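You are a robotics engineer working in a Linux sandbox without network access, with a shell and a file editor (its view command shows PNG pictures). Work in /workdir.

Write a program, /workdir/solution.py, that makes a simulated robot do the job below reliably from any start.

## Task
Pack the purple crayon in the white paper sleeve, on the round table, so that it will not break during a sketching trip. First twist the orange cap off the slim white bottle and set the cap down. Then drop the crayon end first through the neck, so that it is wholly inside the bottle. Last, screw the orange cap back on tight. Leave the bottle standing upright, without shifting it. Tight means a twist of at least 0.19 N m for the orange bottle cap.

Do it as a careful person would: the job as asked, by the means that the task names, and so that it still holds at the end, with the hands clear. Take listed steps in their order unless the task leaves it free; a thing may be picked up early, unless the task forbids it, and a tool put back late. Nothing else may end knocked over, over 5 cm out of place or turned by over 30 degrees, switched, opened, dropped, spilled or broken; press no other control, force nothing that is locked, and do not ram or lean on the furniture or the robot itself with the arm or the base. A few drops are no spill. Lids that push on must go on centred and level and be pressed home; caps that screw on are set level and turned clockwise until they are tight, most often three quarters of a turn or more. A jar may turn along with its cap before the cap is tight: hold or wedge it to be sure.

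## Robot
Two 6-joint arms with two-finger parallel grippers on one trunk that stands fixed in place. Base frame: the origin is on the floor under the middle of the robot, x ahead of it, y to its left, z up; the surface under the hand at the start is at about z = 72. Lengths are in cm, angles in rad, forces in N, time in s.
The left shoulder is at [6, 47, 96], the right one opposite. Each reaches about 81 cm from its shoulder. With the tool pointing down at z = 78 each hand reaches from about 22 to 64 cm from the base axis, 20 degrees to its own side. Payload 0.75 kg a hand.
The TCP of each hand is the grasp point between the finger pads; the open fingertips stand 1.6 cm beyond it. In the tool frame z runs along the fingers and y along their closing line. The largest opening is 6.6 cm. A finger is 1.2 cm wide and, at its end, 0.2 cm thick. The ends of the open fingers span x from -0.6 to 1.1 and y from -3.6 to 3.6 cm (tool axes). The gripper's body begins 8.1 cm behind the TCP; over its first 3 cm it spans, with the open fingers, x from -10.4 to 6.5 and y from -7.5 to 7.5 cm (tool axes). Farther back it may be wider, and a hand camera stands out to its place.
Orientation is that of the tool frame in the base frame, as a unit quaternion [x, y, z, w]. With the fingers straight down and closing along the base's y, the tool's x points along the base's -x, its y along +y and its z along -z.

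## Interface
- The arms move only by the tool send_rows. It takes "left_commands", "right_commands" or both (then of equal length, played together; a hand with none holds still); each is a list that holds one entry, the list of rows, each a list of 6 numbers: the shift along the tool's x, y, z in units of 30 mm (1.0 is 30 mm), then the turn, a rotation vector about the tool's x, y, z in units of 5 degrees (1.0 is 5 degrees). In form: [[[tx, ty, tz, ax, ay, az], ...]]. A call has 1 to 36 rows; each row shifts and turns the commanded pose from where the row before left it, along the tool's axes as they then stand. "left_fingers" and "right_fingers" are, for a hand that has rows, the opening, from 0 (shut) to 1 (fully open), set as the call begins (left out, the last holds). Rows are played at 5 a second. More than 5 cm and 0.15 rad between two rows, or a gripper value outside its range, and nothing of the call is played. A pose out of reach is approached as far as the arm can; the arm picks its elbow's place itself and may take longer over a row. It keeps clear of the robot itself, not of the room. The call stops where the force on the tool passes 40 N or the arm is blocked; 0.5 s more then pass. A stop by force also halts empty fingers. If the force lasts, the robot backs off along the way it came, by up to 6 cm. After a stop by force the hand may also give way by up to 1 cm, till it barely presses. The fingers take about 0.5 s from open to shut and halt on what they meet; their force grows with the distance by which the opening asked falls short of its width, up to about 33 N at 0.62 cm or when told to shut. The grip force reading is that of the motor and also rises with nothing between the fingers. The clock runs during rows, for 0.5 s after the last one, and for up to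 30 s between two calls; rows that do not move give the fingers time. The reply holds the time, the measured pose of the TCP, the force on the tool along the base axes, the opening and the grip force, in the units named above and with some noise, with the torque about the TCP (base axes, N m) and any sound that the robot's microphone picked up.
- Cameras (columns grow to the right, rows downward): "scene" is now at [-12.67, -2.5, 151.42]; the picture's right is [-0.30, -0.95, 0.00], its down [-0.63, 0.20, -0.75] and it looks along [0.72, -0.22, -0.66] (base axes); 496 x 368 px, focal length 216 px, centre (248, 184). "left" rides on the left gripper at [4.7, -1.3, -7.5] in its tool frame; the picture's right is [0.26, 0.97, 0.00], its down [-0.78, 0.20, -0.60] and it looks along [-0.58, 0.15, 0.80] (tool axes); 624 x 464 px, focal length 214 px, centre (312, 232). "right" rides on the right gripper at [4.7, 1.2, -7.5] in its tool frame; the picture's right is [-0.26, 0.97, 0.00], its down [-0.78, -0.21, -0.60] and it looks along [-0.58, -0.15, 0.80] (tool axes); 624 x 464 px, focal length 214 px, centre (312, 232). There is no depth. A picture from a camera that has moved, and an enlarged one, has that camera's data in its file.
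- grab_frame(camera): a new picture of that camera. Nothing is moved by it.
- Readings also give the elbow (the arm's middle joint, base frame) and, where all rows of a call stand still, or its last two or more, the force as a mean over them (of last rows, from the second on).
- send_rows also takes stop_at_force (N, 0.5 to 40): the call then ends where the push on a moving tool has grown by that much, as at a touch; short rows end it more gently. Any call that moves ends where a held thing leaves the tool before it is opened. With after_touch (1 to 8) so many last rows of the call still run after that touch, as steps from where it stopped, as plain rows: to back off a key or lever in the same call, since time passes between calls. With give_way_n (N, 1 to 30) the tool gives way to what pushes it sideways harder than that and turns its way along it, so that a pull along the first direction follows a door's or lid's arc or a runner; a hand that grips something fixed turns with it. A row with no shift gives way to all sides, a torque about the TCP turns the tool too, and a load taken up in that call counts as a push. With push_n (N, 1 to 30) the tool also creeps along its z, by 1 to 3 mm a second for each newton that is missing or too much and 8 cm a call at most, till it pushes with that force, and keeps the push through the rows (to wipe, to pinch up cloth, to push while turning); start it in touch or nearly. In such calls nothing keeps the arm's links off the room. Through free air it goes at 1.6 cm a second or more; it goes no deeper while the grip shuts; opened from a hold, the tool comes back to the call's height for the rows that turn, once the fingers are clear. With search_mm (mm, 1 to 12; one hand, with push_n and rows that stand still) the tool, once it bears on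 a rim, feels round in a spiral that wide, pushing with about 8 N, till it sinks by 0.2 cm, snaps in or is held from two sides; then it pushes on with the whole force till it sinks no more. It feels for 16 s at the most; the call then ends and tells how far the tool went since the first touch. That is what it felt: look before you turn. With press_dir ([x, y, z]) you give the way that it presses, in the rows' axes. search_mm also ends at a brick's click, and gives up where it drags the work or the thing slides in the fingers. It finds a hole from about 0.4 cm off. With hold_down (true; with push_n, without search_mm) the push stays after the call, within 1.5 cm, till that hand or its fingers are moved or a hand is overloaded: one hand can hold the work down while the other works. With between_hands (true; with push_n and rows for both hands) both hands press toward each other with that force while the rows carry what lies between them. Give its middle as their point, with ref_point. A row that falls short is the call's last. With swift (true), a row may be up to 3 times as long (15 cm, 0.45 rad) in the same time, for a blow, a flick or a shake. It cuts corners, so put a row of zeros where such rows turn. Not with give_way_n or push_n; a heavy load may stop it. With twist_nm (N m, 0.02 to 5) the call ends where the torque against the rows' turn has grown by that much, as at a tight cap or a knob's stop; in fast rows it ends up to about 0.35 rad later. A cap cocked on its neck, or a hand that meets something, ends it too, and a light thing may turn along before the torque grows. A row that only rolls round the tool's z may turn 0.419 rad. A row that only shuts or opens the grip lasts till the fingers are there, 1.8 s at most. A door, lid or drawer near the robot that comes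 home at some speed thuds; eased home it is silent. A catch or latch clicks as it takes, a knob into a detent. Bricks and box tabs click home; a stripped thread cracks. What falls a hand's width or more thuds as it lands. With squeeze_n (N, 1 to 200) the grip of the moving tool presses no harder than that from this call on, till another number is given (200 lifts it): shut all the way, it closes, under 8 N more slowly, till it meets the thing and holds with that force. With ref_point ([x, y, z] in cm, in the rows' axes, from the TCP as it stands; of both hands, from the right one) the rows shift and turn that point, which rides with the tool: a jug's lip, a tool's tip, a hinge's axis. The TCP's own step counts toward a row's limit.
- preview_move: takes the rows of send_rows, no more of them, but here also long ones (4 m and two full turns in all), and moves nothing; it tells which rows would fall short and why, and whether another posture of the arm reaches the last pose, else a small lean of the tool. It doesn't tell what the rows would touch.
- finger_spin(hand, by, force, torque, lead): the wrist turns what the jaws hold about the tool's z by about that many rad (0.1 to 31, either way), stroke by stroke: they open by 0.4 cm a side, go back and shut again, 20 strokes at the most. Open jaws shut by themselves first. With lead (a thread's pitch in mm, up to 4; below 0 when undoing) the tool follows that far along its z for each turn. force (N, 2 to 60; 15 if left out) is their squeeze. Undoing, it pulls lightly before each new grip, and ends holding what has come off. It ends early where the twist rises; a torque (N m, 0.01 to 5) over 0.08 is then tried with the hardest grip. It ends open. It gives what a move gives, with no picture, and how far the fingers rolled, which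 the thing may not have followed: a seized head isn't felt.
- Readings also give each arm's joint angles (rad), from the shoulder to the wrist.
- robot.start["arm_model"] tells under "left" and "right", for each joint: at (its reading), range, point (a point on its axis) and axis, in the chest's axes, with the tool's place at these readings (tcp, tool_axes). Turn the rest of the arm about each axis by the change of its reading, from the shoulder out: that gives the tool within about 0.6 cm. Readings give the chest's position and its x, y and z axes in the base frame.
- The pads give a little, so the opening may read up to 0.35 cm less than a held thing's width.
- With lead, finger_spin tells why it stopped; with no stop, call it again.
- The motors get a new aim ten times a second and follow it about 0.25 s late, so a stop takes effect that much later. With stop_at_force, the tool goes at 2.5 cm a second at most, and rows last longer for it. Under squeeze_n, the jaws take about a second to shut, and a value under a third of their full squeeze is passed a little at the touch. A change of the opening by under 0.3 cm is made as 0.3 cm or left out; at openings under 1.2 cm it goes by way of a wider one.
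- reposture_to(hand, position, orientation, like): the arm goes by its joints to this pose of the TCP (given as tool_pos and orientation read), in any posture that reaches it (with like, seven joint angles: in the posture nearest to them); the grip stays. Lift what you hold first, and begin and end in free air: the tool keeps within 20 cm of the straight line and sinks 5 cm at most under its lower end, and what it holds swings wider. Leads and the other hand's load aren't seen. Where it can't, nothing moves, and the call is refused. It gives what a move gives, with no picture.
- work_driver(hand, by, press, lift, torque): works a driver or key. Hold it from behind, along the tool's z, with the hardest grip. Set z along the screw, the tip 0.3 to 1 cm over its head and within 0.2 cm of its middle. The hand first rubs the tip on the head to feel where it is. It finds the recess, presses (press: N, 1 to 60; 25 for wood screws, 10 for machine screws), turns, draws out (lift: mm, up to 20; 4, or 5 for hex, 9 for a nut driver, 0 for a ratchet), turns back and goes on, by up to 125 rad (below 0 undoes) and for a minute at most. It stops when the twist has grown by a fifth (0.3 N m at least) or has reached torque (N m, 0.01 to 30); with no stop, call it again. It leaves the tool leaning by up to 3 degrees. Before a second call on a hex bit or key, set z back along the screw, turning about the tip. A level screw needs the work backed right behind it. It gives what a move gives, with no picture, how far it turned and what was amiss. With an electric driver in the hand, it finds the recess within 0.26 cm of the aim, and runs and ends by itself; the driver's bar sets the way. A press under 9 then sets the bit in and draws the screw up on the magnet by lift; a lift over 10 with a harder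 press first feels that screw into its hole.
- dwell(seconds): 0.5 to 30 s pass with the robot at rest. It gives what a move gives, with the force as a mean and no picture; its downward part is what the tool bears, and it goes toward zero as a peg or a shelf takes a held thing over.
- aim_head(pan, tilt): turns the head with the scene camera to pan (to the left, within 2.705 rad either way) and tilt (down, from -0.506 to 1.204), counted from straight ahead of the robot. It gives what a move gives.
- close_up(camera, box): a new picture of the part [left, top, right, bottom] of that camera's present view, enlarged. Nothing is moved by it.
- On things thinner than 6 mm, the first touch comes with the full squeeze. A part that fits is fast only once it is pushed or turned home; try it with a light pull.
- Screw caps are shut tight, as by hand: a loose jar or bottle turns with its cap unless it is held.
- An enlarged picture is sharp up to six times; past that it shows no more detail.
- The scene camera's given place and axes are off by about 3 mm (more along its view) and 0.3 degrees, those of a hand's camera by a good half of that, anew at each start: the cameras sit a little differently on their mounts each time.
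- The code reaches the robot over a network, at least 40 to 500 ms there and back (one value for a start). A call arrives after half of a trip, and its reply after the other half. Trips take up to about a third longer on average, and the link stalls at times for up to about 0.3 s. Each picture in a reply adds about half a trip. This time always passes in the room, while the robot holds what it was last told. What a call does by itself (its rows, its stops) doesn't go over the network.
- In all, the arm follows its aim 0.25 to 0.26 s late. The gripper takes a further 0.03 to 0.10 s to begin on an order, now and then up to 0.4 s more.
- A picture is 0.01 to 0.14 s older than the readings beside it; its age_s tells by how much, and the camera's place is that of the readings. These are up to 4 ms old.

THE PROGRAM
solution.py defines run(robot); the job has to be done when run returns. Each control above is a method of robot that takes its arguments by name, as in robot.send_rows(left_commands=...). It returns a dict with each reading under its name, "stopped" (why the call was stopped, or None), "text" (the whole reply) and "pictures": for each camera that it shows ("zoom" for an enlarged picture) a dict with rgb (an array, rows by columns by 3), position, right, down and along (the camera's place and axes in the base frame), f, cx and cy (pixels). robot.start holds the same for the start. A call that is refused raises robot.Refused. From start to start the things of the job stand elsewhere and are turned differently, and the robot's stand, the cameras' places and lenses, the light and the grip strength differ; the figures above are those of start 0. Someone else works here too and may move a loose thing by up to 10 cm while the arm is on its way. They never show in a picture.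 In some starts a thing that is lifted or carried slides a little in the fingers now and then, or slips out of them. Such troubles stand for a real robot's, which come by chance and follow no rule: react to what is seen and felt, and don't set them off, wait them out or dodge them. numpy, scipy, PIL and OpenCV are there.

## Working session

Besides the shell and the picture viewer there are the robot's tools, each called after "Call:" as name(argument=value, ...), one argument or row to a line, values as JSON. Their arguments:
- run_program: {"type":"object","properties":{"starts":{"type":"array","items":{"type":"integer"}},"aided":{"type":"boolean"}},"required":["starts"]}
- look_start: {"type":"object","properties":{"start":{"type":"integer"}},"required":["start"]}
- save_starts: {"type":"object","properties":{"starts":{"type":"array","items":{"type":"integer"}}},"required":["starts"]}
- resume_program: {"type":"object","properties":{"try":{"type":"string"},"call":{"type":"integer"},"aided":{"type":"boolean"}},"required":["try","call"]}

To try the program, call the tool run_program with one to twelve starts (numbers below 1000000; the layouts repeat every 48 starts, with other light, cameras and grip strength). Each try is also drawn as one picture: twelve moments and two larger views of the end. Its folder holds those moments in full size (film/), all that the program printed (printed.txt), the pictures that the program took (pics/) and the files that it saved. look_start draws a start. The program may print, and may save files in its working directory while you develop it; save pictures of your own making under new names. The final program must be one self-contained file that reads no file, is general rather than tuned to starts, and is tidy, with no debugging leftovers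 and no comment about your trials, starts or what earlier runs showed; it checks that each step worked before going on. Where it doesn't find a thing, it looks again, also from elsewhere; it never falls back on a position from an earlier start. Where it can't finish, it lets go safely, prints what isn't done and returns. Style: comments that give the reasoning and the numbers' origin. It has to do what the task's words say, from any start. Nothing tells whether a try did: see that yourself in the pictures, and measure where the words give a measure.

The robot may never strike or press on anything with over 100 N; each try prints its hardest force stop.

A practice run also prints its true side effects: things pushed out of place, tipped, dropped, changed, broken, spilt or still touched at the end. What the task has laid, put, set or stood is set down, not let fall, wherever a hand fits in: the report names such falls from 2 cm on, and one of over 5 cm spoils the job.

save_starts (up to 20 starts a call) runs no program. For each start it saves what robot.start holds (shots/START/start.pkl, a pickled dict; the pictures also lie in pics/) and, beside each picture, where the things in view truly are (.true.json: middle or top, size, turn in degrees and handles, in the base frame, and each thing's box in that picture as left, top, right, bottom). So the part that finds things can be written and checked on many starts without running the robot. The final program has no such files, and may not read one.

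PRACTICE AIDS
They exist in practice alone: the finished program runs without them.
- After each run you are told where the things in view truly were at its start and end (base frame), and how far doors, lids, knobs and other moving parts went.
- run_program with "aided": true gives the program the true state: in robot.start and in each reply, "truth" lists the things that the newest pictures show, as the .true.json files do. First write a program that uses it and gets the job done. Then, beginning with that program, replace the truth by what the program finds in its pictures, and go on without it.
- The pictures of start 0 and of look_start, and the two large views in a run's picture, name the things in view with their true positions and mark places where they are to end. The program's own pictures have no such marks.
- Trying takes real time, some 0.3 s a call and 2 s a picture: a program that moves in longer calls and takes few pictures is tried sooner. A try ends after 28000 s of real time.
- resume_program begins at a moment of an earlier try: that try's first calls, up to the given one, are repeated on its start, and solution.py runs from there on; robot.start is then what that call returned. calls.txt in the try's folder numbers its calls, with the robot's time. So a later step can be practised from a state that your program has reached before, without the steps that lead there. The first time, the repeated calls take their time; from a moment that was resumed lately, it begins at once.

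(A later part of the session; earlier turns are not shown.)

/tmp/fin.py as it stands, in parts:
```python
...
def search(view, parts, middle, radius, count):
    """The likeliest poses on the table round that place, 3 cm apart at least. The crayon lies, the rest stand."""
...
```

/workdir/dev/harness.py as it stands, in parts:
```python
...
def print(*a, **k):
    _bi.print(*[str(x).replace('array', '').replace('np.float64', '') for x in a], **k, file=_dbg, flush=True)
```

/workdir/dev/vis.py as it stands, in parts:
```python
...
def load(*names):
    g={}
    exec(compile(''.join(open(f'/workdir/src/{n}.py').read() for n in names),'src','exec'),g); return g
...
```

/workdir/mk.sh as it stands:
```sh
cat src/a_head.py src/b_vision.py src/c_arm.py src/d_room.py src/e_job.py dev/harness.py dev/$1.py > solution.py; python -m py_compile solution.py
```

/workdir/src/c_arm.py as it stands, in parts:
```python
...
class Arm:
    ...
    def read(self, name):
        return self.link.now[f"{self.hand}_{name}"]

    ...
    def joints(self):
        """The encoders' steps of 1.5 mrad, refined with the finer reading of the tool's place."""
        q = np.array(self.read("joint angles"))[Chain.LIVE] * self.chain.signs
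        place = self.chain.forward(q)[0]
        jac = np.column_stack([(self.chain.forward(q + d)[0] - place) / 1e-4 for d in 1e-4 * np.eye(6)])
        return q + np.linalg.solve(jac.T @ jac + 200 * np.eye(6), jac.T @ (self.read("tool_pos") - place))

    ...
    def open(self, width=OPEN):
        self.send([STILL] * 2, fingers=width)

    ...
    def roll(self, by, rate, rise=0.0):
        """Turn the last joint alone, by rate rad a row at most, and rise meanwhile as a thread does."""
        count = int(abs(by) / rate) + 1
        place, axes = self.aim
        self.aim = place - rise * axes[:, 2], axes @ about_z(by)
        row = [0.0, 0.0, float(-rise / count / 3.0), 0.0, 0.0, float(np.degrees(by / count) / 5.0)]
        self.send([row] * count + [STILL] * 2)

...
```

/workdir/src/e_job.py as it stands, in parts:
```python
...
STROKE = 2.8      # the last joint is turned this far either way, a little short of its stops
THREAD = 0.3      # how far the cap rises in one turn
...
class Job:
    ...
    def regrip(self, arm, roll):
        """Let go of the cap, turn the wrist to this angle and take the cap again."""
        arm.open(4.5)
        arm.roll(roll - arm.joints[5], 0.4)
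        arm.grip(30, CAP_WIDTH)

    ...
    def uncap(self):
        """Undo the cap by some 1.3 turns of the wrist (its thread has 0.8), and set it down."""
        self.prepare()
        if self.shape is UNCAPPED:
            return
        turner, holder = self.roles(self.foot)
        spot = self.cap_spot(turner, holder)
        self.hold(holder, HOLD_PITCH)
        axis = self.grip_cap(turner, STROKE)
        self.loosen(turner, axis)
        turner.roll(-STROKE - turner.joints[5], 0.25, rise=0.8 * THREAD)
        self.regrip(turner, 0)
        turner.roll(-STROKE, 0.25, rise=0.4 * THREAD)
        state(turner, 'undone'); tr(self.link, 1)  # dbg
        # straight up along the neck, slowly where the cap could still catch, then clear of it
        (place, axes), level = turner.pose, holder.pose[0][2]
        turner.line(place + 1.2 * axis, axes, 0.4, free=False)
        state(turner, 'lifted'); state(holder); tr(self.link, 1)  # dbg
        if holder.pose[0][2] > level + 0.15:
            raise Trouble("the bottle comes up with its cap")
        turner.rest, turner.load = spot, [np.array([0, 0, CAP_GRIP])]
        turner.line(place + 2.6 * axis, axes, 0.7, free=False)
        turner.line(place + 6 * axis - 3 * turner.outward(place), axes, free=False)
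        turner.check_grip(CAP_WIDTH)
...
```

```bash
cd /workdir && cat > dev/an70.py <<'EOF'
import glob,re,ast,sys
for f in sorted(glob.glob('runs/0[3-9]*/dbg.txt')):
    L=open(f).read().split('\n')
    out={}
    for i,l in enumerate(L):
        m=re.match(r'#(\d+) (cap|broke|undone|lifted) (left|right) ',l)
        if m and m[2] not in out:
            M=re.search(r'M \[([^\]]*)\]',l)[1].split(',')
            t=next((x for x in L[i+1:i+3] if 'truth' in x),None)
            if t:
                T=ast.literal_eval(t.split('truth ')[1]); b=[x for x in T if x[0]=='empty ']; c=[x for x in T if x[0]=='orange']
                out[m[2]]=(float(M[2]),b[0] if b else None,c[0] if c else None)
            if m[2]=='lifted': out['w']=re.search(r' w ([\d.]+)',L[i+1])[1]
    if len(out)==5 and all(out[k][1] for k in ('cap','broke','undone')):
        d=lambda a,b:(out[b][1][2]-out[a][1][2]+180)%360-180
        import numpy as np
        print(f[5:-8].ljust(16),'Mz broke %5.2f undone %5.2f'%(out['broke'][0],out['undone'][0]),'yaw',d('cap','broke'),d('broke','undone'),'shift %.1f'%np.hypot(*np.subtract(out['undone'][1][1],out['cap'][1][1])[:2]),'w',out['w'], 'capz', out['undone'][2] and out['undone'][2][1][2])
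EOF
python dev/an70.py
```

```text
030_start16      Mz broke -0.11 undone -0.07 yaw 8.0 0.0 shift 0.1 w 2.52 capz 86.9
030_start4       Mz broke -0.01 undone -0.05 yaw 0.0 0.0 shift 0.1 w 2.59 capz 86.9
031_start10      Mz broke -0.03 undone -0.01 yaw 0.0 0.0 shift 0.1 w 2.57 capz 87.0
031_start13      Mz broke -0.14 undone -0.01 yaw 15.0 -1.0 shift 0.4 w 2.56 capz 87.1
031_start17      Mz broke -0.02 undone -0.06 yaw 0.0 0.0 shift 0.1 w 2.63 capz 87.1
031_start19      Mz broke -0.03 undone -0.03 yaw 1.0 0.0 shift 0.1 w 2.64 capz 87.0
031_start20      Mz broke -0.09 undone -0.04 yaw 3.0 0.0 shift 0.1 w 2.54 capz 87.0
031_start23      Mz broke -0.10 undone -0.06 yaw 7.0 0.0 shift 0.2 w 2.61 capz 87.0
031_start24      Mz broke -0.12 undone  0.01 yaw 9.0 0.0 shift 0.3 w 2.57 capz 87.1
031_start25      Mz broke -0.10 undone -0.10 yaw 12.0 0.0 shift 0.4 w 2.61 capz 87.0
031_start26      Mz broke -0.06 undone -0.06 yaw 0.0 0.0 shift 0.4 w 2.73 capz 87.0
031_start8       Mz broke -0.09 undone -0.01 yaw 7.0 0.0 shift 0.1 w 2.64 capz 87.0
032_start23      Mz broke -0.12 undone -0.05 yaw 7.0 0.0 shift 0.2 w 2.62 capz 87.1
032_start24      Mz broke -0.02 undone -0.06 yaw 4.0 0.0 shift 0.1 w 2.57 capz 87.0
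033_start27      Mz broke -0.04 undone -0.09 yaw 3.0 -1.0 shift 0.1 w 2.69 capz 87.0
033_start28      Mz broke -0.04 undone  0.01 yaw 0.0 0.0 shift 0.3 w 2.61 capz 87.0
033_start29      Mz broke -0.04 undone  0.02 yaw 8.0 0.0 shift 0.2 w 2.63 capz 87.0
033_start30      Mz broke -0.04 undone -0.05 yaw 0.0 -1.0 shift 0.1 w 2.83 capz 87.1
033_start31      Mz broke -0.03 undone  0.00 yaw 3.0 1.0 shift 0.2 w 2.58 capz 87.1
033_start32      Mz broke  0.02 undone -0.04 yaw 1.0 0.0 shift 0.0 w 2.69 capz 87.2
033_start33      Mz broke -0.07 undone -0.01 yaw 0.0 0.0 shift 0.1 w 2.63 capz 87.0
033_start49      Mz broke  0.01 undone  0.00 yaw 0.0 0.0 shift 0.1 w 2.62 capz 87.0
033_start51      Mz broke -0.07 undone -0.08 yaw 0.0 -1.0 shift 0.1 w 2.62 capz 87.1
033_start54      Mz broke -0.06 undone -0.04 yaw 0.0 0.0 shift 0.1 w 2.69 capz 87.1
035_start27      Mz broke -0.09 undone -0.08 yaw 7.0 0.0 shift 0.2 w 2.69 capz 87.0
035_start29      Mz broke -0.06 undone  0.01 yaw 9.0 0.0 shift 0.3 w 2.6 capz 87.1
036_start1       Mz broke  0.01 undone  0.05 yaw 0.0 0.0 shift 0.2 w 2.63 capz 87.0
036_start75      Mz broke -0.06 undone -0.04 yaw 5.0 0.0 shift 0.2 w 2.68 capz 87.0
037_start0       Mz broke -0.09 undone -0.03 yaw 0.0 0.0 shift 0.0 w 2.62 capz 87.0
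037_start28      Mz broke  0.01 undone  0.01 yaw 0.0 0.0 shift 0.1 w 2.61 capz 87.0
037_start31      Mz broke -0.03 undone -0.02 yaw 4.0 0.0 shift 0.1 w 2.58 capz 87.0
037_start50      Mz broke -0.12 undone  0.02 yaw 7.0 0.0 shift 0.2 w 2.59 capz 87.0
037_start53      Mz broke -0.05 undone -0.05 yaw 1.0 -1.0 shift 0.1 w 2.65 capz 87.0
037_start55      Mz broke -0.06 undone  0.01 yaw 1.0 0.0 shift 0.0 w 2.64 capz 87.1
037_start57      Mz broke  0.00 undone -0.08 yaw 0.0 0.0 shift 0.1 w 2.74 capz 87.0
037_start59      Mz broke -0.13 undone -0.04 yaw 6.0 0.0 shift 0.2 w 2.6 capz 87.0
038_start123     Mz broke -0.15 undone -0.04 yaw 5.0 0.0 shift 0.1 w 2.69 capz 87.1
038_start53      Mz broke -0.09 undone  0.00 yaw 7.0 0.0 shift 0.2 w 2.6 capz 87.0
039_start123     Mz broke -0.10 undone -0.06 yaw 7.0 0.0 shift 0.2 w 2.67 capz 87.0
039_start54      Mz broke -0.02 undone -0.03 yaw 0.0 0.0 shift 0.1 w 2.69 capz 87.1
039_start61      Mz broke -0.02 undone  0.03 yaw 0.0 0.0 shift 0.1 w 2.7 capz 86.9
040_start123     Mz broke -0.10 undone -0.01 yaw 4.0 36.0 shift 1.2 w 2.47 capz 87.0
040_start61      Mz broke -0.02 undone -0.03 yaw 1.0 0.0 shift 0.1 w 2.67 capz 87.0
041_start1       Mz broke -0.25 undone  0.00 yaw 20.0 -1.0 shift 0.6 w 2.56 capz 87.1
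041_start11      Mz broke -0.07 undone -0.05 yaw 0.0 0.0 shift 0.1 w 2.6 capz 87.2
041_start28      Mz broke -0.01 undone -0.01 yaw 0.0 0.0 shift 0.1 w 2.61 capz 87.0
041_start5       Mz broke -0.08 undone -0.10 yaw 0.0 0.0 shift 0.1 w 2.7 capz 87.1
041_start9       Mz broke  0.00 undone -0.05 yaw 3.0 0.0 shift 0.1 w 2.61 capz 87.0
042_start48      Mz broke -0.10 undone -0.09 yaw 0.0 0.0 shift 0.1 w 2.62 capz 86.9
042_start52      Mz broke -0.11 undone  0.04 yaw 1.0 0.0 shift 0.0 w 2.58 capz 87.0
043_start13      Mz broke -0.29 undone -0.06 yaw 34.0 55.0 shift 0.6 w 2.54 capz 87.0
044_start13      Mz broke -0.09 undone -0.04 yaw 13.0 0.0 shift 0.4 w 2.56 capz 86.8
044_start17      Mz broke -0.08 undone  0.01 yaw 57.0 0.0 shift 0.4 w 2.54 capz 87.0
045_start100     Mz broke -0.14 undone  0.00 yaw 12.0 0.0 shift 0.3 w 2.56 capz 87.0
045_start101     Mz broke -0.09 undone -0.03 yaw -1.0 0.0 shift 0.1 w 2.7 capz 87.0
045_start102     Mz broke -0.02 undone -0.09 yaw 3.0 0.0 shift 0.1 w 2.6 capz 87.0
045_start103     Mz broke -0.04 undone -0.02 yaw 0.0 0.0 shift 0.1 w 2.59 capz 87.0
045_start104     Mz broke -0.12 undone -0.03 yaw 11.0 0.0 shift 0.4 w 2.58 capz 87.1
045_start105     Mz broke -0.01 undone -0.06 yaw 4.0 -1.0 shift 0.2 w 2.75 capz 87.0
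045_start96      Mz broke -0.13 undone -0.06 yaw 12.0 0.0 shift 0.3 w 2.58 capz 87.2
045_start97      Mz broke -0.02 undone -0.01 yaw 4.0 0.0 shift 0.2 w 2.56 capz 87.0
045_start98      Mz broke -0.04 undone  0.05 yaw 7.0 0.0 shift 0.1 w 2.59 capz 86.9
045_start99      Mz broke -0.09 undone -0.03 yaw 1.0 -2.0 shift 0.2 w 2.72 capz 87.2
046_start63      Mz broke -0.01 undone -0.04 yaw 1.0 0.0 shift 0.1 w 2.64 capz 87.0
046_start97      Mz broke  0.01 undone -0.08 yaw 4.0 0.0 shift 0.1 w 2.58 capz 87.0
047_start69      Mz broke -0.07 undone -0.01 yaw 0.0 1.0 shift 0.1 w 2.64 capz 87.0
057_start145     Mz broke -0.02 undone -0.06 yaw 6.0 0.0 shift 0.1 w 2.58 capz 86.9
058_start117     Mz broke -0.12 undone -0.02 yaw 4.0 -1.0 shift 0.1 w 2.56 capz 87.0
058_start60      Mz broke -0.10 undone -0.05 yaw 1.0 1.0 shift 0.1 w 2.67 capz 87.0
059_start106     Mz broke -0.05 undone  0.02 yaw 3.0 0.0 shift 0.1 w 2.58 capz 87.0
059_start107     Mz broke -0.12 undone -0.10 yaw 4.0 0.0 shift 0.2 w 2.59 capz 87.1
059_start108     Mz broke -0.05 undone -0.41 yaw 8.0 37.0 shift 1.1 w 2.41 capz 87.0
059_start109     Mz broke -0.07 undone -0.08 yaw 0.0 0.0 shift 0.0 w 2.62 capz 87.0
059_start110     Mz broke -0.02 undone -0.10 yaw 7.0 0.0 shift 0.2 w 2.58 capz 87.0
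059_start111     Mz broke -0.04 undone  0.01 yaw 1.0 0.0 shift 0.0 w 2.64 capz 87.0
059_start112     Mz broke -0.06 undone -0.08 yaw 0.0 0.0 shift 0.1 w 2.73 capz 86.9
059_start113     Mz broke -0.04 undone -0.07 yaw 4.0 0.0 shift 0.1 w 2.58 capz 87.0
```

```bash
cd /workdir && python - <<'EOF'
import pickle,numpy as np
log=pickle.load(open('runs/059_start108/log.pkl','rb'))
for i in range(52,68):
    n,_,k,r=log[i]
    kk={a:(len(b[0]) if a.endswith('commands') else b) for a,b in k.items()}
    print(i,n,kk,r.get('time_s'),'R',r.get('right_tool_pos'),r.get('right_contact_force'),r.get('right_moment'),r.get('right_grip_width'),r.get('right_joint angles',[0])[-1],'| L',r.get('left_tool_pos'),r.get('left_moment'),r.get('left_grip_width'))
    if 'truth' in r: print('     ',[(x['name'][:6],x['centre'],x['yaw'],x['tilt']) for x in r['truth'] if x['name'] in ('empty varnish bottle','orange bottle cap')])
EOF
```

```text
52 send_rows {'right_commands': 4} 57.2 R [37.88, -6.46, 87.64] [6.5, 8.2, 0.0] [-0.17, 0.27, -0.01] 6.6 2.801 | L [37.12, -7.13, 81.08] [0.19, 0.11, 0.06] 2.69
      [('empty ', [37.6, -6.4, 79.6], -153.0, 0), ('orange', [37.6, -6.4, 86.7], -153.0, 0)]
53 send_rows {'right_commands': 6, 'squeeze_n': 30, 'right_fingers': 0.0} 59.5 R [37.87, -6.48, 87.62] [5.1, 7.6, 1.5] [-0.2, 0.29, -0.05] 2.92 2.801 | L [37.14, -7.16, 81.08] [0.13, 0.05, 0.07] 2.69
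      [('empty ', [37.6, -6.4, 79.6], -153.0, 0), ('orange', [37.6, -6.4, 86.7], -153.0, 0)]
54 send_rows {'right_commands': 1} 60.3 R [37.95, -6.41, 87.48] [11.3, 15.0, 11.0] [-0.42, 0.64, 0.01] 2.92 2.8 | L [37.25, -7.07, 80.94] [0.06, 0.04, -0.17] 2.69
      [('empty ', [37.7, -6.3, 79.5], -153.0, 0), ('orange', [37.7, -6.3, 86.6], -153.0, 1)]
55 send_rows {'right_commands': 5} 61.9 R [37.82, -6.22, 87.5] [9.3, 13.4, 8.4] [-0.38, 0.33, -0.43] 2.92 2.63 | L [37.29, -7.05, 80.96] [0.38, 0.05, 0.27] 2.58
      [('empty ', [37.7, -6.1, 79.5], -145.0, 1), ('orange', [37.6, -6.1, 86.6], -143.0, 1)]
56 send_rows {'right_commands': 5} 63.5 R [37.8, -6.21, 87.51] [-3.6, -2.3, 4.3] [0.42, -0.01, -0.31] 2.92 2.424 | L [37.3, -7.05, 80.96] [0.34, 0.15, 0.29] 2.58
      [('empty ', [37.7, -6.1, 79.5], -145.0, 1), ('orange', [37.6, -6.1, 86.6], -132.0, 1)]
57 send_rows {'right_commands': 5} 65.1 R [37.77, -6.21, 87.52] [1.2, 3.4, 6.6] [-0.07, 0.3, -0.11] 2.92 2.213 | L [37.3, -7.05, 80.96] [0.31, 0.09, 0.1] 2.58
      [('empty ', [37.7, -6.1, 79.5], -145.0, 1), ('orange', [37.6, -6.1, 86.6], -120.0, 1)]
58 send_rows {'right_commands': 1} 65.9 R [37.58, -6.31, 87.53] [-10.2, -11.9, -0.9] [0.55, -0.34, -0.05] 2.92 2.21 | L [37.1, -7.21, 80.98] [0.25, 0.18, 0.18] 2.58
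      [('empty ', [37.5, -6.3, 79.5], -145.0, 1), ('orange', [37.5, -6.2, 86.7], -120.0, 1)]
59 grab_frame {'camera': 'scene'} None R None None None None 0 | L None None None
      [('empty ', [37.5, -6.3, 79.5], -145.0, 1), ('orange', [37.5, -6.2, 86.7], -120.0, 1)]
60 send_rows {'right_commands': 23} 71.2 R [37.79, -6.45, 87.94] [3.0, 5.3, 1.4] [-0.43, 0.18, -0.01] 2.92 -2.808 | L [37.0, -7.26, 81.01] [0.06, -0.02, -0.03] 2.58
      [('empty ', [37.4, -6.3, 79.5], -146.0, 1), ('orange', [37.4, -6.3, 87.0], 168.0, 1)]
61 send_rows {'right_commands': 2, 'right_fingers': 0.6818181818181819} 72.9 R [37.76, -6.49, 87.94] [3.2, 2.3, 1.4] [-0.3, 0.38, -0.02] 4.52 -2.808 | L [37.02, -7.26, 81.01] [0.04, 0.01, 0.0] 2.58
      [('empty ', [37.5, -6.3, 79.5], -146.0, 1), ('orange', [37.4, -6.3, 86.9], 168.0, 1)]
62 send_rows {'right_commands': 10} 75.5 R [37.81, -6.45, 87.9] [4.5, 7.1, 0.0] [0.05, 0.12, 0.0] 4.52 -0.005 | L [37.03, -7.25, 81.01] [0.02, 0.0, -0.06] 2.58
      [('empty ', [37.5, -6.3, 79.5], -146.0, 1), ('orange', [37.4, -6.3, 86.9], 168.0, 1)]
63 send_rows {'right_commands': 6, 'squeeze_n': 30, 'right_fingers': 0.0} 77.5 R [37.73, -6.52, 87.97] [-9.7, -12.3, -0.4] [0.38, -0.3, 0.09] 2.99 -0.002 | L [37.03, -7.26, 81.01] [0.02, -0.01, -0.04] 2.58
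      [('empty ', [37.5, -6.3, 79.5], -146.0, 0), ('orange', [37.4, -6.3, 87.0], 168.0, 1)]
64 send_rows {'right_commands': 14} 80.9 R [37.21, -6.0, 87.94] [-1.4, 5.4, -1.3] [0.01, 0.48, -0.41] 2.96 -2.775 | L [37.13, -7.23, 81.06] [0.0, -0.09, 0.24] 2.41
      [('empty ', [37.0, -5.5, 79.6], -108.0, 1), ('orange', [37.1, -5.6, 87.0], -52.0, 1)]
65 grab_frame {'camera': 'scene'} None R None None None None 0 | L None None None
      [('empty ', [37.0, -5.5, 79.6], -108.0, 1), ('orange', [37.1, -5.6, 87.0], -52.0, 1)]
66 send_rows {'right_commands': 6} 82.8 R [37.14, -6.13, 88.89] [-9.5, -13.4, -4.9] [0.38, -0.18, 0.02] 2.96 -2.773 | L [37.09, -7.25, 81.06] [-0.13, -0.09, 0.03] 2.41
      [('empty ', [37.0, -5.5, 79.6], -108.0, 1), ('orange', [37.0, -5.7, 88.0], -52.0, 1)]
67 grab_frame {'camera': 'scene'} None R None None None None 0 | L None None None
      [('empty ', [37.0, -5.5, 79.6], -108.0, 1), ('orange', [37.0, -5.7, 88.0], -52.0, 1)]
```

```bash
cd /workdir && cat > dev/an71.py <<'EOF'
import pickle,numpy as np,re,sys
for run in sys.argv[1:]:
    log=pickle.load(open('runs/%s/log.pkl'%run,'rb'))
    txt=open('runs/%s/dbg.txt'%run).read()
    m=re.search(r'#(\d+) cap (left|right) ',txt); a=int(m[1]); h=m[2]; b=int(re.search(r'#(\d+) lifted',txt)[1])
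    o='left' if h=='right' else 'right'
    print('==',run,h)
    for i in range(a,b+1):
        n,_,k,r=log[i]
        if n!='send_rows': continue
        T={x['name']:x for x in r['truth']}
        bo,c=T.get('empty varnish bottle'),T.get('orange bottle cap')
        print(i,len(k[h+'_commands'][0]),'z %.2f'%r[h+'_tool_pos'][2],'F',r[h+'_contact_force'],'Mz',r[h+'_moment'][2],'q6',r[h+'_joint angles'][-1],'w',r[h+'_grip_width'],'| holder Mz',r[o+'_moment'][2],'| bottle',bo and (bo['centre'],bo['yaw']),'cap',c and (c['centre'][2],c['yaw'],c['tilt']), 'rel', bo and c and (c['yaw']-bo['yaw'])%360, [l for l in r['text'].split('\n') if 'heard' in l])
EOF
python dev/an71.py 040_start123 059_start108 059_start107 059_start109
```

```text
== 040_start123 right
136 6 z 88.00 F [3.4, 2.7, -0.1] Mz 0.0 q6 2.8 w 2.92 | holder Mz 0.07 | bottle ([47.8, -13.2, 80.0], 5.0) cap (87.0, 5.0, 1) rel 0.0 []
137 1 z 87.69 F [8.9, 7.8, 5.9] Mz 0.06 q6 2.8 w 2.92 | holder Mz 0.05 | bottle ([47.9, -13.1, 79.6], 5.0) cap (86.7, 5.0, 1) rel 0.0 []
138 5 z 87.57 F [10.1, 10.0, 4.6] Mz -0.42 q6 2.63 w 2.92 | holder Mz 0.33 | bottle ([47.8, -13.0, 79.5], 10.0) cap (86.6, 14.0, 1) rel 4.0 []
139 5 z 87.58 F [-6.8, -3.0, -0.2] Mz -0.25 q6 2.412 w 2.92 | holder Mz 0.21 | bottle ([47.8, -13.0, 79.5], 10.0) cap (86.6, 27.0, 1) rel 17.0 []
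140 5 z 87.59 F [1.6, 3.4, 2.6] Mz -0.08 q6 2.204 w 2.92 | holder Mz 0.0 | bottle ([47.8, -13.0, 79.5], 10.0) cap (86.6, 39.0, 1) rel 29.0 []
141 1 z 87.73 F [-14.8, -9.2, -7.4] Mz -0.1 q6 2.204 w 2.92 | holder Mz 0.04 | bottle ([47.5, -13.2, 79.6], 9.0) cap (86.8, 39.0, 1) rel 30.0 []
143 23 z 88.11 F [-9.2, -5.8, 0.0] Mz -0.02 q6 -2.798 w 2.92 | holder Mz 0.0 | bottle ([47.6, -13.1, 79.6], 9.0) cap (87.2, -34.0, 1) rel 317.0 []
144 2 z 88.11 F [9.5, 8.4, 1.4] Mz -0.05 q6 -2.798 w 4.52 | holder Mz -0.03 | bottle ([47.6, -13.1, 79.5], 9.0) cap (86.9, -50.0, 1) rel 301.0 []
145 9 z 88.12 F [5.2, 3.8, 0.9] Mz 0.05 q6 -0.007 w 4.52 | holder Mz -0.05 | bottle ([47.6, -13.1, 79.5], 9.0) cap (86.9, -50.0, 1) rel 301.0 []
146 6 z 88.14 F [0.3, 1.9, -0.6] Mz -0.05 q6 -0.005 w 2.98 | holder Mz 0.03 | bottle ([47.6, -13.1, 79.5], 9.0) cap (86.9, -50.0, 1) rel 301.0 []
147 14 z 88.25 F [2.9, 6.9, 0.6] Mz -0.01 q6 -2.801 w 2.98 | holder Mz -0.05 | bottle ([47.1, -12.2, 79.6], 45.0) cap (87.0, 110.0, 1) rel 65.0 []
149 6 z 89.31 F [5.6, 4.3, -1.0] Mz -0.01 q6 -2.801 w 2.98 | holder Mz 0.04 | bottle ([47.1, -12.2, 79.6], 45.0) cap (88.1, 110.0, 1) rel 65.0 []
== 059_start108 right
53 6 z 87.62 F [5.1, 7.6, 1.5] Mz -0.05 q6 2.801 w 2.92 | holder Mz 0.07 | bottle ([37.6, -6.4, 79.6], -153.0) cap (86.7, -153.0, 0) rel 0.0 []
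54 1 z 87.48 F [11.3, 15.0, 11.0] Mz 0.01 q6 2.8 w 2.92 | holder Mz -0.17 | bottle ([37.7, -6.3, 79.5], -153.0) cap (86.6, -153.0, 1) rel 0.0 []
55 5 z 87.50 F [9.3, 13.4, 8.4] Mz -0.43 q6 2.63 w 2.92 | holder Mz 0.27 | bottle ([37.7, -6.1, 79.5], -145.0) cap (86.6, -143.0, 1) rel 2.0 []
56 5 z 87.51 F [-3.6, -2.3, 4.3] Mz -0.31 q6 2.424 w 2.92 | holder Mz 0.29 | bottle ([37.7, -6.1, 79.5], -145.0) cap (86.6, -132.0, 1) rel 13.0 []
57 5 z 87.52 F [1.2, 3.4, 6.6] Mz -0.11 q6 2.213 w 2.92 | holder Mz 0.1 | bottle ([37.7, -6.1, 79.5], -145.0) cap (86.6, -120.0, 1) rel 25.0 []
58 1 z 87.53 F [-10.2, -11.9, -0.9] Mz -0.05 q6 2.21 w 2.92 | holder Mz 0.18 | bottle ([37.5, -6.3, 79.5], -145.0) cap (86.7, -120.0, 1) rel 25.0 []
60 23 z 87.94 F [3.0, 5.3, 1.4] Mz -0.01 q6 -2.808 w 2.92 | holder Mz -0.03 | bottle ([37.4, -6.3, 79.5], -146.0) cap (87.0, 168.0, 1) rel 314.0 []
61 2 z 87.94 F [3.2, 2.3, 1.4] Mz -0.02 q6 -2.808 w 4.52 | holder Mz 0.0 | bottle ([37.5, -6.3, 79.5], -146.0) cap (86.9, 168.0, 1) rel 314.0 []
62 10 z 87.90 F [4.5, 7.1, 0.0] Mz 0.0 q6 -0.005 w 4.52 | holder Mz -0.06 | bottle ([37.5, -6.3, 79.5], -146.0) cap (86.9, 168.0, 1) rel 314.0 []
63 6 z 87.97 F [-9.7, -12.3, -0.4] Mz 0.09 q6 -0.002 w 2.99 | holder Mz -0.04 | bottle ([37.5, -6.3, 79.5], -146.0) cap (87.0, 168.0, 1) rel 314.0 []
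64 14 z 87.94 F [-1.4, 5.4, -1.3] Mz -0.41 q6 -2.775 w 2.96 | holder Mz 0.24 | bottle ([37.0, -5.5, 79.6], -108.0) cap (87.0, -52.0, 1) rel 56.0 []
66 6 z 88.89 F [-9.5, -13.4, -4.9] Mz 0.02 q6 -2.773 w 2.96 | holder Mz 0.03 | bottle ([37.0, -5.5, 79.6], -108.0) cap (88.0, -52.0, 1) rel 56.0 []
== 059_start107 right
53 6 z 87.94 F [2.9, 3.5, -0.6] Mz 0.01 q6 2.798 w 2.94 | holder Mz -0.06 | bottle ([42.6, -4.6, 79.7], -156.0) cap (86.8, -156.0, 1) rel 0.0 []
54 1 z 87.73 F [14.9, 18.0, 10.6] Mz 0.1 q6 2.794 w 2.94 | holder Mz -0.2 | bottle ([42.7, -4.4, 79.5], -156.0) cap (86.6, -156.0, 1) rel 0.0 []
55 5 z 87.74 F [7.4, 10.6, 5.6] Mz -0.38 q6 2.627 w 2.94 | holder Mz 0.36 | bottle ([42.6, -4.3, 79.5], -152.0) cap (86.6, -147.0, 1) rel 5.0 []
56 5 z 87.75 F [-9.2, -8.5, 1.3] Mz -0.29 q6 2.417 w 2.94 | holder Mz 0.22 | bottle ([42.6, -4.4, 79.5], -152.0) cap (86.6, -135.0, 1) rel 17.0 []
57 5 z 87.76 F [-8.0, -8.8, 1.4] Mz -0.07 q6 2.203 w 2.94 | holder Mz 0.13 | bottle ([42.6, -4.4, 79.5], -152.0) cap (86.6, -123.0, 1) rel 29.0 []
58 1 z 87.91 F [-20.1, -22.7, -2.7] Mz -0.12 q6 2.203 w 2.94 | holder Mz 0.05 | bottle ([42.4, -4.6, 79.6], -152.0) cap (86.8, -122.0, 1) rel 30.0 []
60 23 z 88.09 F [-6.6, -6.8, -3.7] Mz -0.02 q6 -2.803 w 2.94 | holder Mz 0.07 | bottle ([42.5, -4.5, 79.5], -152.0) cap (86.9, 164.0, 0) rel 316.0 []
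61 2 z 88.11 F [-8.3, -9.0, -3.9] Mz 0.01 q6 -2.803 w 4.54 | holder Mz 0.01 | bottle ([42.5, -4.5, 79.5], -152.0) cap (86.9, 163.0, 1) rel 315.0 []
62 10 z 88.15 F [-8.2, -8.0, -2.6] Mz 0.01 q6 -0.003 w 4.54 | holder Mz -0.02 | bottle ([42.5, -4.5, 79.5], -152.0) cap (86.9, 163.0, 1) rel 315.0 []
63 6 z 88.14 F [10.1, 11.4, 3.4] Mz 0.03 q6 0.0 w 2.98 | holder Mz -0.01 | bottle ([42.5, -4.5, 79.5], -152.0) cap (86.9, 166.0, 1) rel 318.0 []
64 14 z 88.26 F [-9.9, -10.6, -4.4] Mz -0.1 q6 -2.796 w 2.98 | holder Mz 0.04 | bottle ([42.4, -4.5, 79.5], -152.0) cap (87.1, -34.0, 1) rel 118.0 []
66 7 z 88.97 F [15.0, 17.5, 1.8] Mz 0.01 q6 -2.796 w 2.98 | holder Mz -0.05 | bottle ([42.4, -4.6, 79.5], -152.0) cap (87.8, -34.0, 0) rel 118.0 []
== 059_start109 right
53 6 z 87.67 F [4.5, 4.3, 0.5] Mz -0.02 q6 2.796 w 2.92 | holder Mz 0.0 | bottle ([41.7, -10.8, 79.6], -140.0) cap (86.7, -140.0, 1) rel 0.0 []
54 1 z 87.54 F [10.1, 9.8, 12.5] Mz 0.0 q6 2.794 w 2.92 | holder Mz -0.08 | bottle ([41.8, -10.7, 79.5], -140.0) cap (86.6, -140.0, 1) rel 0.0 []
55 5 z 87.55 F [5.1, 6.8, 8.7] Mz -0.37 q6 2.623 w 2.92 | holder Mz 0.22 | bottle ([41.8, -10.7, 79.5], -140.0) cap (86.6, -130.0, 1) rel 10.0 []
56 5 z 87.52 F [6.8, 4.7, 9.3] Mz -0.14 q6 2.416 w 2.92 | holder Mz 0.21 | bottle ([41.8, -10.7, 79.5], -140.0) cap (86.6, -118.0, 1) rel 22.0 []
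57 5 z 87.53 F [4.2, 4.2, 9.2] Mz -0.08 q6 2.206 w 2.92 | holder Mz 0.13 | bottle ([41.8, -10.7, 79.5], -140.0) cap (86.6, -106.0, 1) rel 34.0 []
58 1 z 87.58 F [-10.1, -8.5, -0.2] Mz -0.07 q6 2.206 w 2.92 | holder Mz 0.09 | bottle ([41.6, -10.8, 79.5], -140.0) cap (86.7, -106.0, 1) rel 34.0 []
60 23 z 87.92 F [-4.0, -4.1, -1.4] Mz 0.03 q6 -2.808 w 2.92 | holder Mz -0.05 | bottle ([41.6, -10.9, 79.5], -140.0) cap (87.0, -179.0, 2) rel 321.0 []
61 2 z 87.95 F [-11.2, -11.0, -2.9] Mz -0.01 q6 -2.808 w 4.51 | holder Mz 0.07 | bottle ([41.6, -10.9, 79.5], -140.0) cap (86.9, -179.0, 1) rel 321.0 []
62 10 z 87.95 F [-3.8, -3.6, -1.4] Mz -0.03 q6 -0.003 w 4.51 | holder Mz -0.01 | bottle ([41.6, -10.9, 79.5], -140.0) cap (86.9, -179.0, 1) rel 321.0 []
63 6 z 87.96 F [-2.0, -2.2, 0.4] Mz -0.02 q6 -0.003 w 2.97 | holder Mz 0.02 | bottle ([41.6, -10.9, 79.5], -140.0) cap (86.9, -179.0, 1) rel 321.0 []
64 14 z 88.02 F [-6.7, -8.1, 0.3] Mz -0.08 q6 -2.8 w 2.97 | holder Mz -0.05 | bottle ([41.7, -10.8, 79.5], -140.0) cap (87.0, -19.0, 1) rel 121.0 []
66 7 z 88.89 F [-5.0, -4.7, -4.1] Mz -0.01 q6 -2.798 w 2.97 | holder Mz 0.01 | bottle ([41.7, -10.8, 79.5], -140.0) cap (87.9, -19.0, 1) rel 121.0 []
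```

```bash
cd /workdir && python - <<'EOF'
p='src/e_job.py'; s=open(p).read()
s=s.replace('''"""Undo the cap by some 1.3 turns of the wrist (its thread has 0.8), and set it down."""''','''"""Undo the cap and set it down."""''')
old='''        turner.roll(-STROKE - turner.joints[5], 0.25, rise=0.8 * THREAD)
        self.regrip(turner, 0)
        turner.roll(-STROKE, 0.25, rise=0.4 * THREAD)
'''
new='''        turner.roll(-STROKE - turner.joints[5], 0.25, rise=0.8 * THREAD)
        # that is 0.9 turns on a thread of 0.75. A short second stroke allows for a bottle that has slipped
        # in the holder's grip; in a long one the cap may bind past the thread's end and take the bottle along.
        self.regrip(turner, 1.1 - STROKE)
        turner.roll(-1.1, 0.25, rise=0.3 * THREAD)
'''
assert old in s
s=s.replace(old,new); open(p,'w').write(s)
EOF
sh mk.sh full; for r in runs/03[1-9]* runs/04* runs/05*; do [ -f $r/dbg.txt ] && { n=${r##*start}; c=$(awk '/ cap (left|right) /{print c+0; f=1; exit} /carried/{c=1} END{if(!f)print "?"}' $r/dbg.txt); echo "$((n%48)) $c"; }; done | sort -n | uniq | tr '\n' ';'
```

```text
0 1;1 0;1 ?;2 1;3 1;4 0;5 0;6 1;7 1;8 1;9 0;10 0;11 0;12 0;13 0;14 1;15 0;16 1;17 0;19 0;20 1;21 1;23 1;24 1;25 1;26 1;27 1;28 0;29 0;30 1;31 1;31 ?;32 1;33 1;
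```

Call:
run_program(
  starts=[114,115,116,118,119,120,121,122,108,123],
  aided=true,
)

```text
start 114: the program ran to its end; ended at 391 s after 238 calls; force stops 0; side effects: none; picture: runs/060_start114/film.png
truly, at the start (base frame, cm): empty varnish bottle middle [56.4, -24.7, 79.5], turned 24.0 degrees; crayon middle [50.2, 5.9, 72.4], turned 136.0 degrees; orange bottle cap middle [56.4, -24.7, 86.6], turned 24.0 degrees
truly, at the end (base frame, cm): empty varnish bottle middle [56.5, -24.6, 79.5], turned 26.0 degrees; crayon middle [56.4, -24.7, 77.0], turned -149.0 degrees; white bottle cap middle [33.5, -43.6, 73.1], turned -135.0 degrees; orange bottle cap middle [56.5, -24.6, 86.6], turned 143.0 degrees; water tub middle [43.3, -62.5, 78.2], turned -153.0 degrees
truly, parts that move: charcoal box tray slides from 0 (shut) to 82 (open) mm: 0 at the start, 0 to 0 on the way, 0 at the end

start 115: the program ran to its end; ended at 276 s after 216 calls; force stops 0; side effects: none; picture: runs/060_start115/film.png
truly, at the start (base frame, cm): empty varnish bottle middle [36.3, -16.1, 79.5], turned 129.0 degrees; crayon middle [45.2, 4.0, 72.4], turned -52.0 degrees; orange bottle cap middle [36.3, -16.1, 86.6], turned 129.0 degrees; white bottle cap middle [33.5, -43.6, 73.1], turned -135.0 degrees; narrow white paintbrush middle [65.7, 7.6, 79.2], turned -157.0 degrees
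truly, at the end (base frame, cm): empty varnish bottle middle [36.1, -16.0, 79.5], turned 123.0 degrees; crayon middle [35.9, -16.0, 77.0], turned -47.0 degrees; orange bottle cap middle [36.1, -16.0, 86.6], turned -147.0 degrees; white bottle cap middle [33.5, -43.6, 73.1], turned -135.0 degrees; water tub middle [43.3, -62.5, 78.2], turned -153.0 degrees
truly, parts that move: charcoal box tray slides from 0 (shut) to 82 (open) mm: 0 at the start, 0 to 0 on the way, 0 at the end

start 116: the program ran to its end; ended at 417 s after 253 calls; force stops 0; side effects: none; picture: runs/060_start116/film.png
truly, at the start (base frame, cm): empty varnish bottle middle [55.9, -9.8, 79.5], turned 86.0 degrees; crayon middle [36.1, -5.4, 72.4], turned -148.0 degrees; orange bottle cap middle [55.9, -9.8, 86.6], turned 86.0 degrees
truly, at the end (base frame, cm): empty varnish bottle middle [56.2, -9.8, 79.5], turned 83.0 degrees; crayon middle [55.8, -9.7, 77.0], turned -48.0 degrees; white bottle cap middle [33.5, -43.6, 73.1], turned -135.0 degrees; water tub middle [43.3, -62.5, 78.2], turned -153.0 degrees
truly, parts that move: charcoal box tray slides from 0 (shut) to 82 (open) mm: 0 at the start, 0 to 0 on the way, 0 at the end

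start 118: the program ran to its end; ended at 380 s after 261 calls; force stops 0; side effects: none; picture: runs/060_start118/film.png
truly, at the start (base frame, cm): empty varnish bottle middle [33.7, -10.5, 79.5], turned -160.0 degrees; crayon middle [43.7, -0.8, 72.4], turned 30.0 degrees; orange bottle cap middle [33.7, -10.5, 86.6], turned -160.0 degrees; white bottle cap middle [30.0, -40.0, 73.1], turned -135.0 degrees
truly, at the end (base frame, cm): empty varnish bottle middle [33.9, -10.1, 79.5], turned -157.0 degrees; crayon middle [33.9, -10.2, 77.0], turned 134.0 degrees; white bottle cap middle [30.0, -40.0, 73.1], turned -135.0 degrees; orange bottle cap middle [33.9, -10.1, 86.6], turned -38.0 degrees; water tub middle [39.7, -59.0, 78.2], turned -153.0 degrees; paint tube middle [54.6, -48.5, 72.7], turned 130.0 degrees

start 119: the program ran to its end; ended at 356 s after 263 calls; force stops 0; side effects: none; picture: runs/060_start119/film.png
truly, at the start (base frame, cm): empty varnish bottle middle [56.6, -12.5, 79.5], turned 24.0 degrees; crayon middle [38.1, 7.1, 72.4], turned -179.0 degrees; orange bottle cap middle [56.6, -12.5, 86.6], turned 24.0 degrees; white bottle cap middle [30.0, -40.0, 73.1], turned -135.0 degrees; narrow white paintbrush middle [62.2, 11.1, 79.2], turned -157.0 degrees; black round paintbrush middle [67.0, 8.5, 84.4], turned -153.0 degrees; wide orange flat paintbrush middle [65.4, 18.1, 83.9], turned -107.0 degrees
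truly, at the end (base frame, cm): empty varnish bottle middle [56.7, -12.4, 79.5], turned 27.0 degrees; crayon middle [56.7, -12.6, 77.0], turned 107.0 degrees; white bottle cap middle [30.0, -40.0, 73.1], turned -135.0 degrees; water tub middle [39.7, -59.0, 78.2], turned -153.0 degrees; orange bottle cap middle [56.7, -12.4, 86.6], turned 141.0 degrees; paint tube middle [54.6, -48.5, 72.7], turned 130.0 degrees
truly, parts that move: charcoal box tray slides from 0 (shut) to 82 (open) mm: 0 at the start, 0 to 0 on the way, 0 at the end

start 120: the program ran to its end; ended at 359 s after 270 calls; force stops 0; side effects: none; picture: runs/060_start120/film.png
truly, at the start (base frame, cm): empty varnish bottle middle [43.7, -20.8, 79.5], turned 170.0 degrees; crayon middle [42.6, 10.4, 72.4], turned 154.0 degrees; orange bottle cap middle [43.7, -20.8, 86.6], turned 170.0 degrees; white bottle cap middle [30.0, -40.0, 73.1], turned -135.0 degrees; narrow white paintbrush middle [62.2, 11.1, 79.2], turned -157.0 degrees; black round paintbrush middle [67.0, 8.5, 84.4], turned -153.0 degrees; capped round paintbrush middle [68.4, 10.0, 85.7], turned -147.0 degrees; wide white paintbrush middle [65.2, 11.2, 79.3], turned -138.0 degrees
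truly, at the end (base frame, cm): empty varnish bottle middle [43.9, -20.6, 79.5], turned 173.0 degrees; crayon middle [43.9, -20.9, 77.0], turned -43.0 degrees; white bottle cap middle [30.0, -40.0, 73.1], turned -135.0 degrees; orange bottle cap middle [43.9, -20.6, 86.6], turned -85.0 degrees; water tub middle [39.7, -59.0, 78.2], turned -153.0 degrees
truly, parts that move: charcoal box tray slides from 0 (shut) to 82 (open) mm: 0 at the start, 0 to 0 on the way, 0 at the end

start 121: the program ran to its end; ended at 327 s after 262 calls; force stops 0; side effects: none; picture: runs/060_start121/film.png
truly, at the start (base frame, cm): empty varnish bottle middle [40.7, -22.3, 79.5], turned 52.0 degrees; crayon middle [44.1, -4.0, 72.4], turned 51.0 degrees; orange bottle cap middle [40.7, -22.3, 86.6], turned 52.0 degrees; water tub middle [36.2, -62.5, 78.2], turned -153.0 degrees; white bottle cap middle [26.4, -43.6, 73.1], turned -135.0 degrees; narrow white paintbrush middle [58.6, 7.6, 79.2], turned -157.0 degrees; black round paintbrush middle [63.5, 4.9, 84.4], turned -153.0 degrees; capped round paintbrush middle [64.9, 6.4, 85.7], turned -147.0 degrees; wide orange flat paintbrush middle [61.9, 14.6, 83.9], turned -107.0 degrees; wide white paintbrush middle [61.6, 7.6, 79.3], turned -138.0 degrees; fine round paintbrush middle [63.8, 6.0, 83.2], turned -130.0 degrees; brown round paintbrush middle [64.2, 6.4, 82.8], turned -130.0 degrees; dark flat paintbrush middle [63.4, 13.2, 83.5], turned -115.0 degrees; small dark flat paintbrush middle [62.9, 12.4, 81.7], turned -114.0 degrees; orange round paintbrush middle [65.0, 8.5, 84.0], turned -142.0 degrees; medium flat paintbrush middle [63.7, 11.4, 82.1], turned -99.0 degrees
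truly, at the end (base frame, cm): empty varnish bottle middle [41.0, -22.1, 79.5], turned 48.0 degrees; crayon middle [41.0, -21.9, 77.0], turned 66.0 degrees; orange bottle cap middle [41.0, -22.1, 86.6], turned 159.0 degrees; white bottle cap middle [26.4, -43.6, 73.1], turned -135.0 degrees; water tub middle [36.2, -62.5, 78.2], turned -153.0 degrees; paint tube middle [51.1, -52.1, 72.7], turned 130.0 degrees; paint tube middle [52.6, -53.8, 72.7], turned 130.0 degrees
truly, parts that move: charcoal box tray slides from 0 (shut) to 82 (open) mm: 0 at the start, 0 to 0 on the way, 0 at the end

start 122: the program ran to its end; ended at 456 s after 364 calls; force stops 0; side effects: none; picture: runs/060_start122/film.png
truly, at the start (base frame, cm): empty varnish bottle middle [50.2, -17.0, 79.5], turned 134.0 degrees; crayon middle [36.4, -11.0, 72.4], turned 130.0 degrees; orange bottle cap middle [50.2, -17.0, 86.6], turned 134.0 degrees; white bottle cap middle [30.0, -47.1, 73.1], turned -135.0 degrees; narrow white paintbrush middle [62.2, 4.0, 79.2], turned -157.0 degrees; water tub middle [39.7, -66.0, 78.2], turned -153.0 degrees; wide orange flat paintbrush middle [65.4, 11.1, 83.9], turned -107.0 degrees; black round paintbrush middle [67.0, 1.4, 84.4], turned -153.0 degrees; capped round paintbrush middle [68.4, 2.9, 85.7], turned -147.0 degrees; wide white paintbrush middle [65.2, 4.1, 79.3], turned -138.0 degrees; fine round paintbrush middle [67.3, 2.5, 83.2], turned -130.0 degrees
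truly, at the end (base frame, cm): empty varnish bottle middle [50.5, -16.8, 79.5], turned 132.0 degrees; crayon middle [50.6, -17.0, 77.0], turned -160.0 degrees; white bottle cap middle [30.0, -47.1, 73.1], turned -135.0 degrees; orange bottle cap middle [50.5, -16.8, 86.6], turned -106.0 degrees; water tub middle [39.7, -66.0, 78.2], turned -153.0 degrees
truly, parts that move: charcoal box tray slides from 0 (shut) to 82 (open) mm: 0 at the start, 0 to 0 on the way, 0 at the end

start 108: the program ran to its end; ended at 262 s after 208 calls; force stops 0; side effects: none; picture: runs/060_start108/film.png
truly, at the start (base frame, cm): empty varnish bottle middle [37.6, -6.2, 79.5], turned -153.0 degrees; crayon middle [51.1, -4.6, 72.4], turned -75.0 degrees; orange bottle cap middle [37.6, -6.2, 86.6], turned -153.0 degrees; white bottle cap middle [30.0, -40.0, 73.1], turned -135.0 degrees; narrow white paintbrush middle [62.2, 11.1, 79.2], turned -157.0 degrees; wide orange flat paintbrush middle [65.4, 18.1, 83.9], turned -107.0 degrees
truly, at the end (base frame, cm): empty varnish bottle middle [37.9, -6.4, 79.5], turned -148.0 degrees; crayon middle [38.1, -6.7, 77.0], turned 109.0 degrees; white bottle cap middle [30.0, -40.0, 73.1], turned -135.0 degrees; water tub middle [39.7, -59.0, 78.2], turned -153.0 degrees; orange bottle cap middle [37.9, -6.4, 86.6], turned -27.0 degrees
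truly, parts that move: charcoal box tray slides from 0 (shut) to 82 (open) mm: 0 at the start, 0 to 0 on the way, 0 at the end

start 123: the program ran to its end; ended at 368 s after 256 calls; force stops 0; side effects: none; picture: runs/060_start123/film.png
truly, at the start (base frame, cm): empty varnish bottle middle [49.4, -19.2, 79.5], turned -1.0 degrees; crayon middle [52.5, 5.3, 72.4], turned -77.0 degrees; orange bottle cap middle [49.4, -19.2, 86.6], turned -1.0 degrees; white bottle cap middle [30.0, -40.0, 73.1], turned -135.0 degrees; narrow white paintbrush middle [62.2, 11.1, 79.2], turned -157.0 degrees; black round paintbrush middle [67.0, 8.5, 84.4], turned -153.0 degrees
truly, at the end (base frame, cm): empty varnish bottle middle [49.5, -19.1, 79.5], turned 50.0 degrees; crayon middle [49.4, -19.0, 76.9], turned -167.0 degrees; white bottle cap middle [30.0, -40.0, 73.1], turned -135.0 degrees; orange bottle cap middle [49.5, -19.1, 86.6], turned 85.0 degrees; water tub middle [39.7, -59.0, 78.2], turned -153.0 degrees; paint tube middle [54.6, -48.5, 72.7], turned 130.0 degrees
truly, parts that move: charcoal box tray slides from 0 (shut) to 82 (open) mm: 0 at the start, 0 to 0 on the way, 0 at the end
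```

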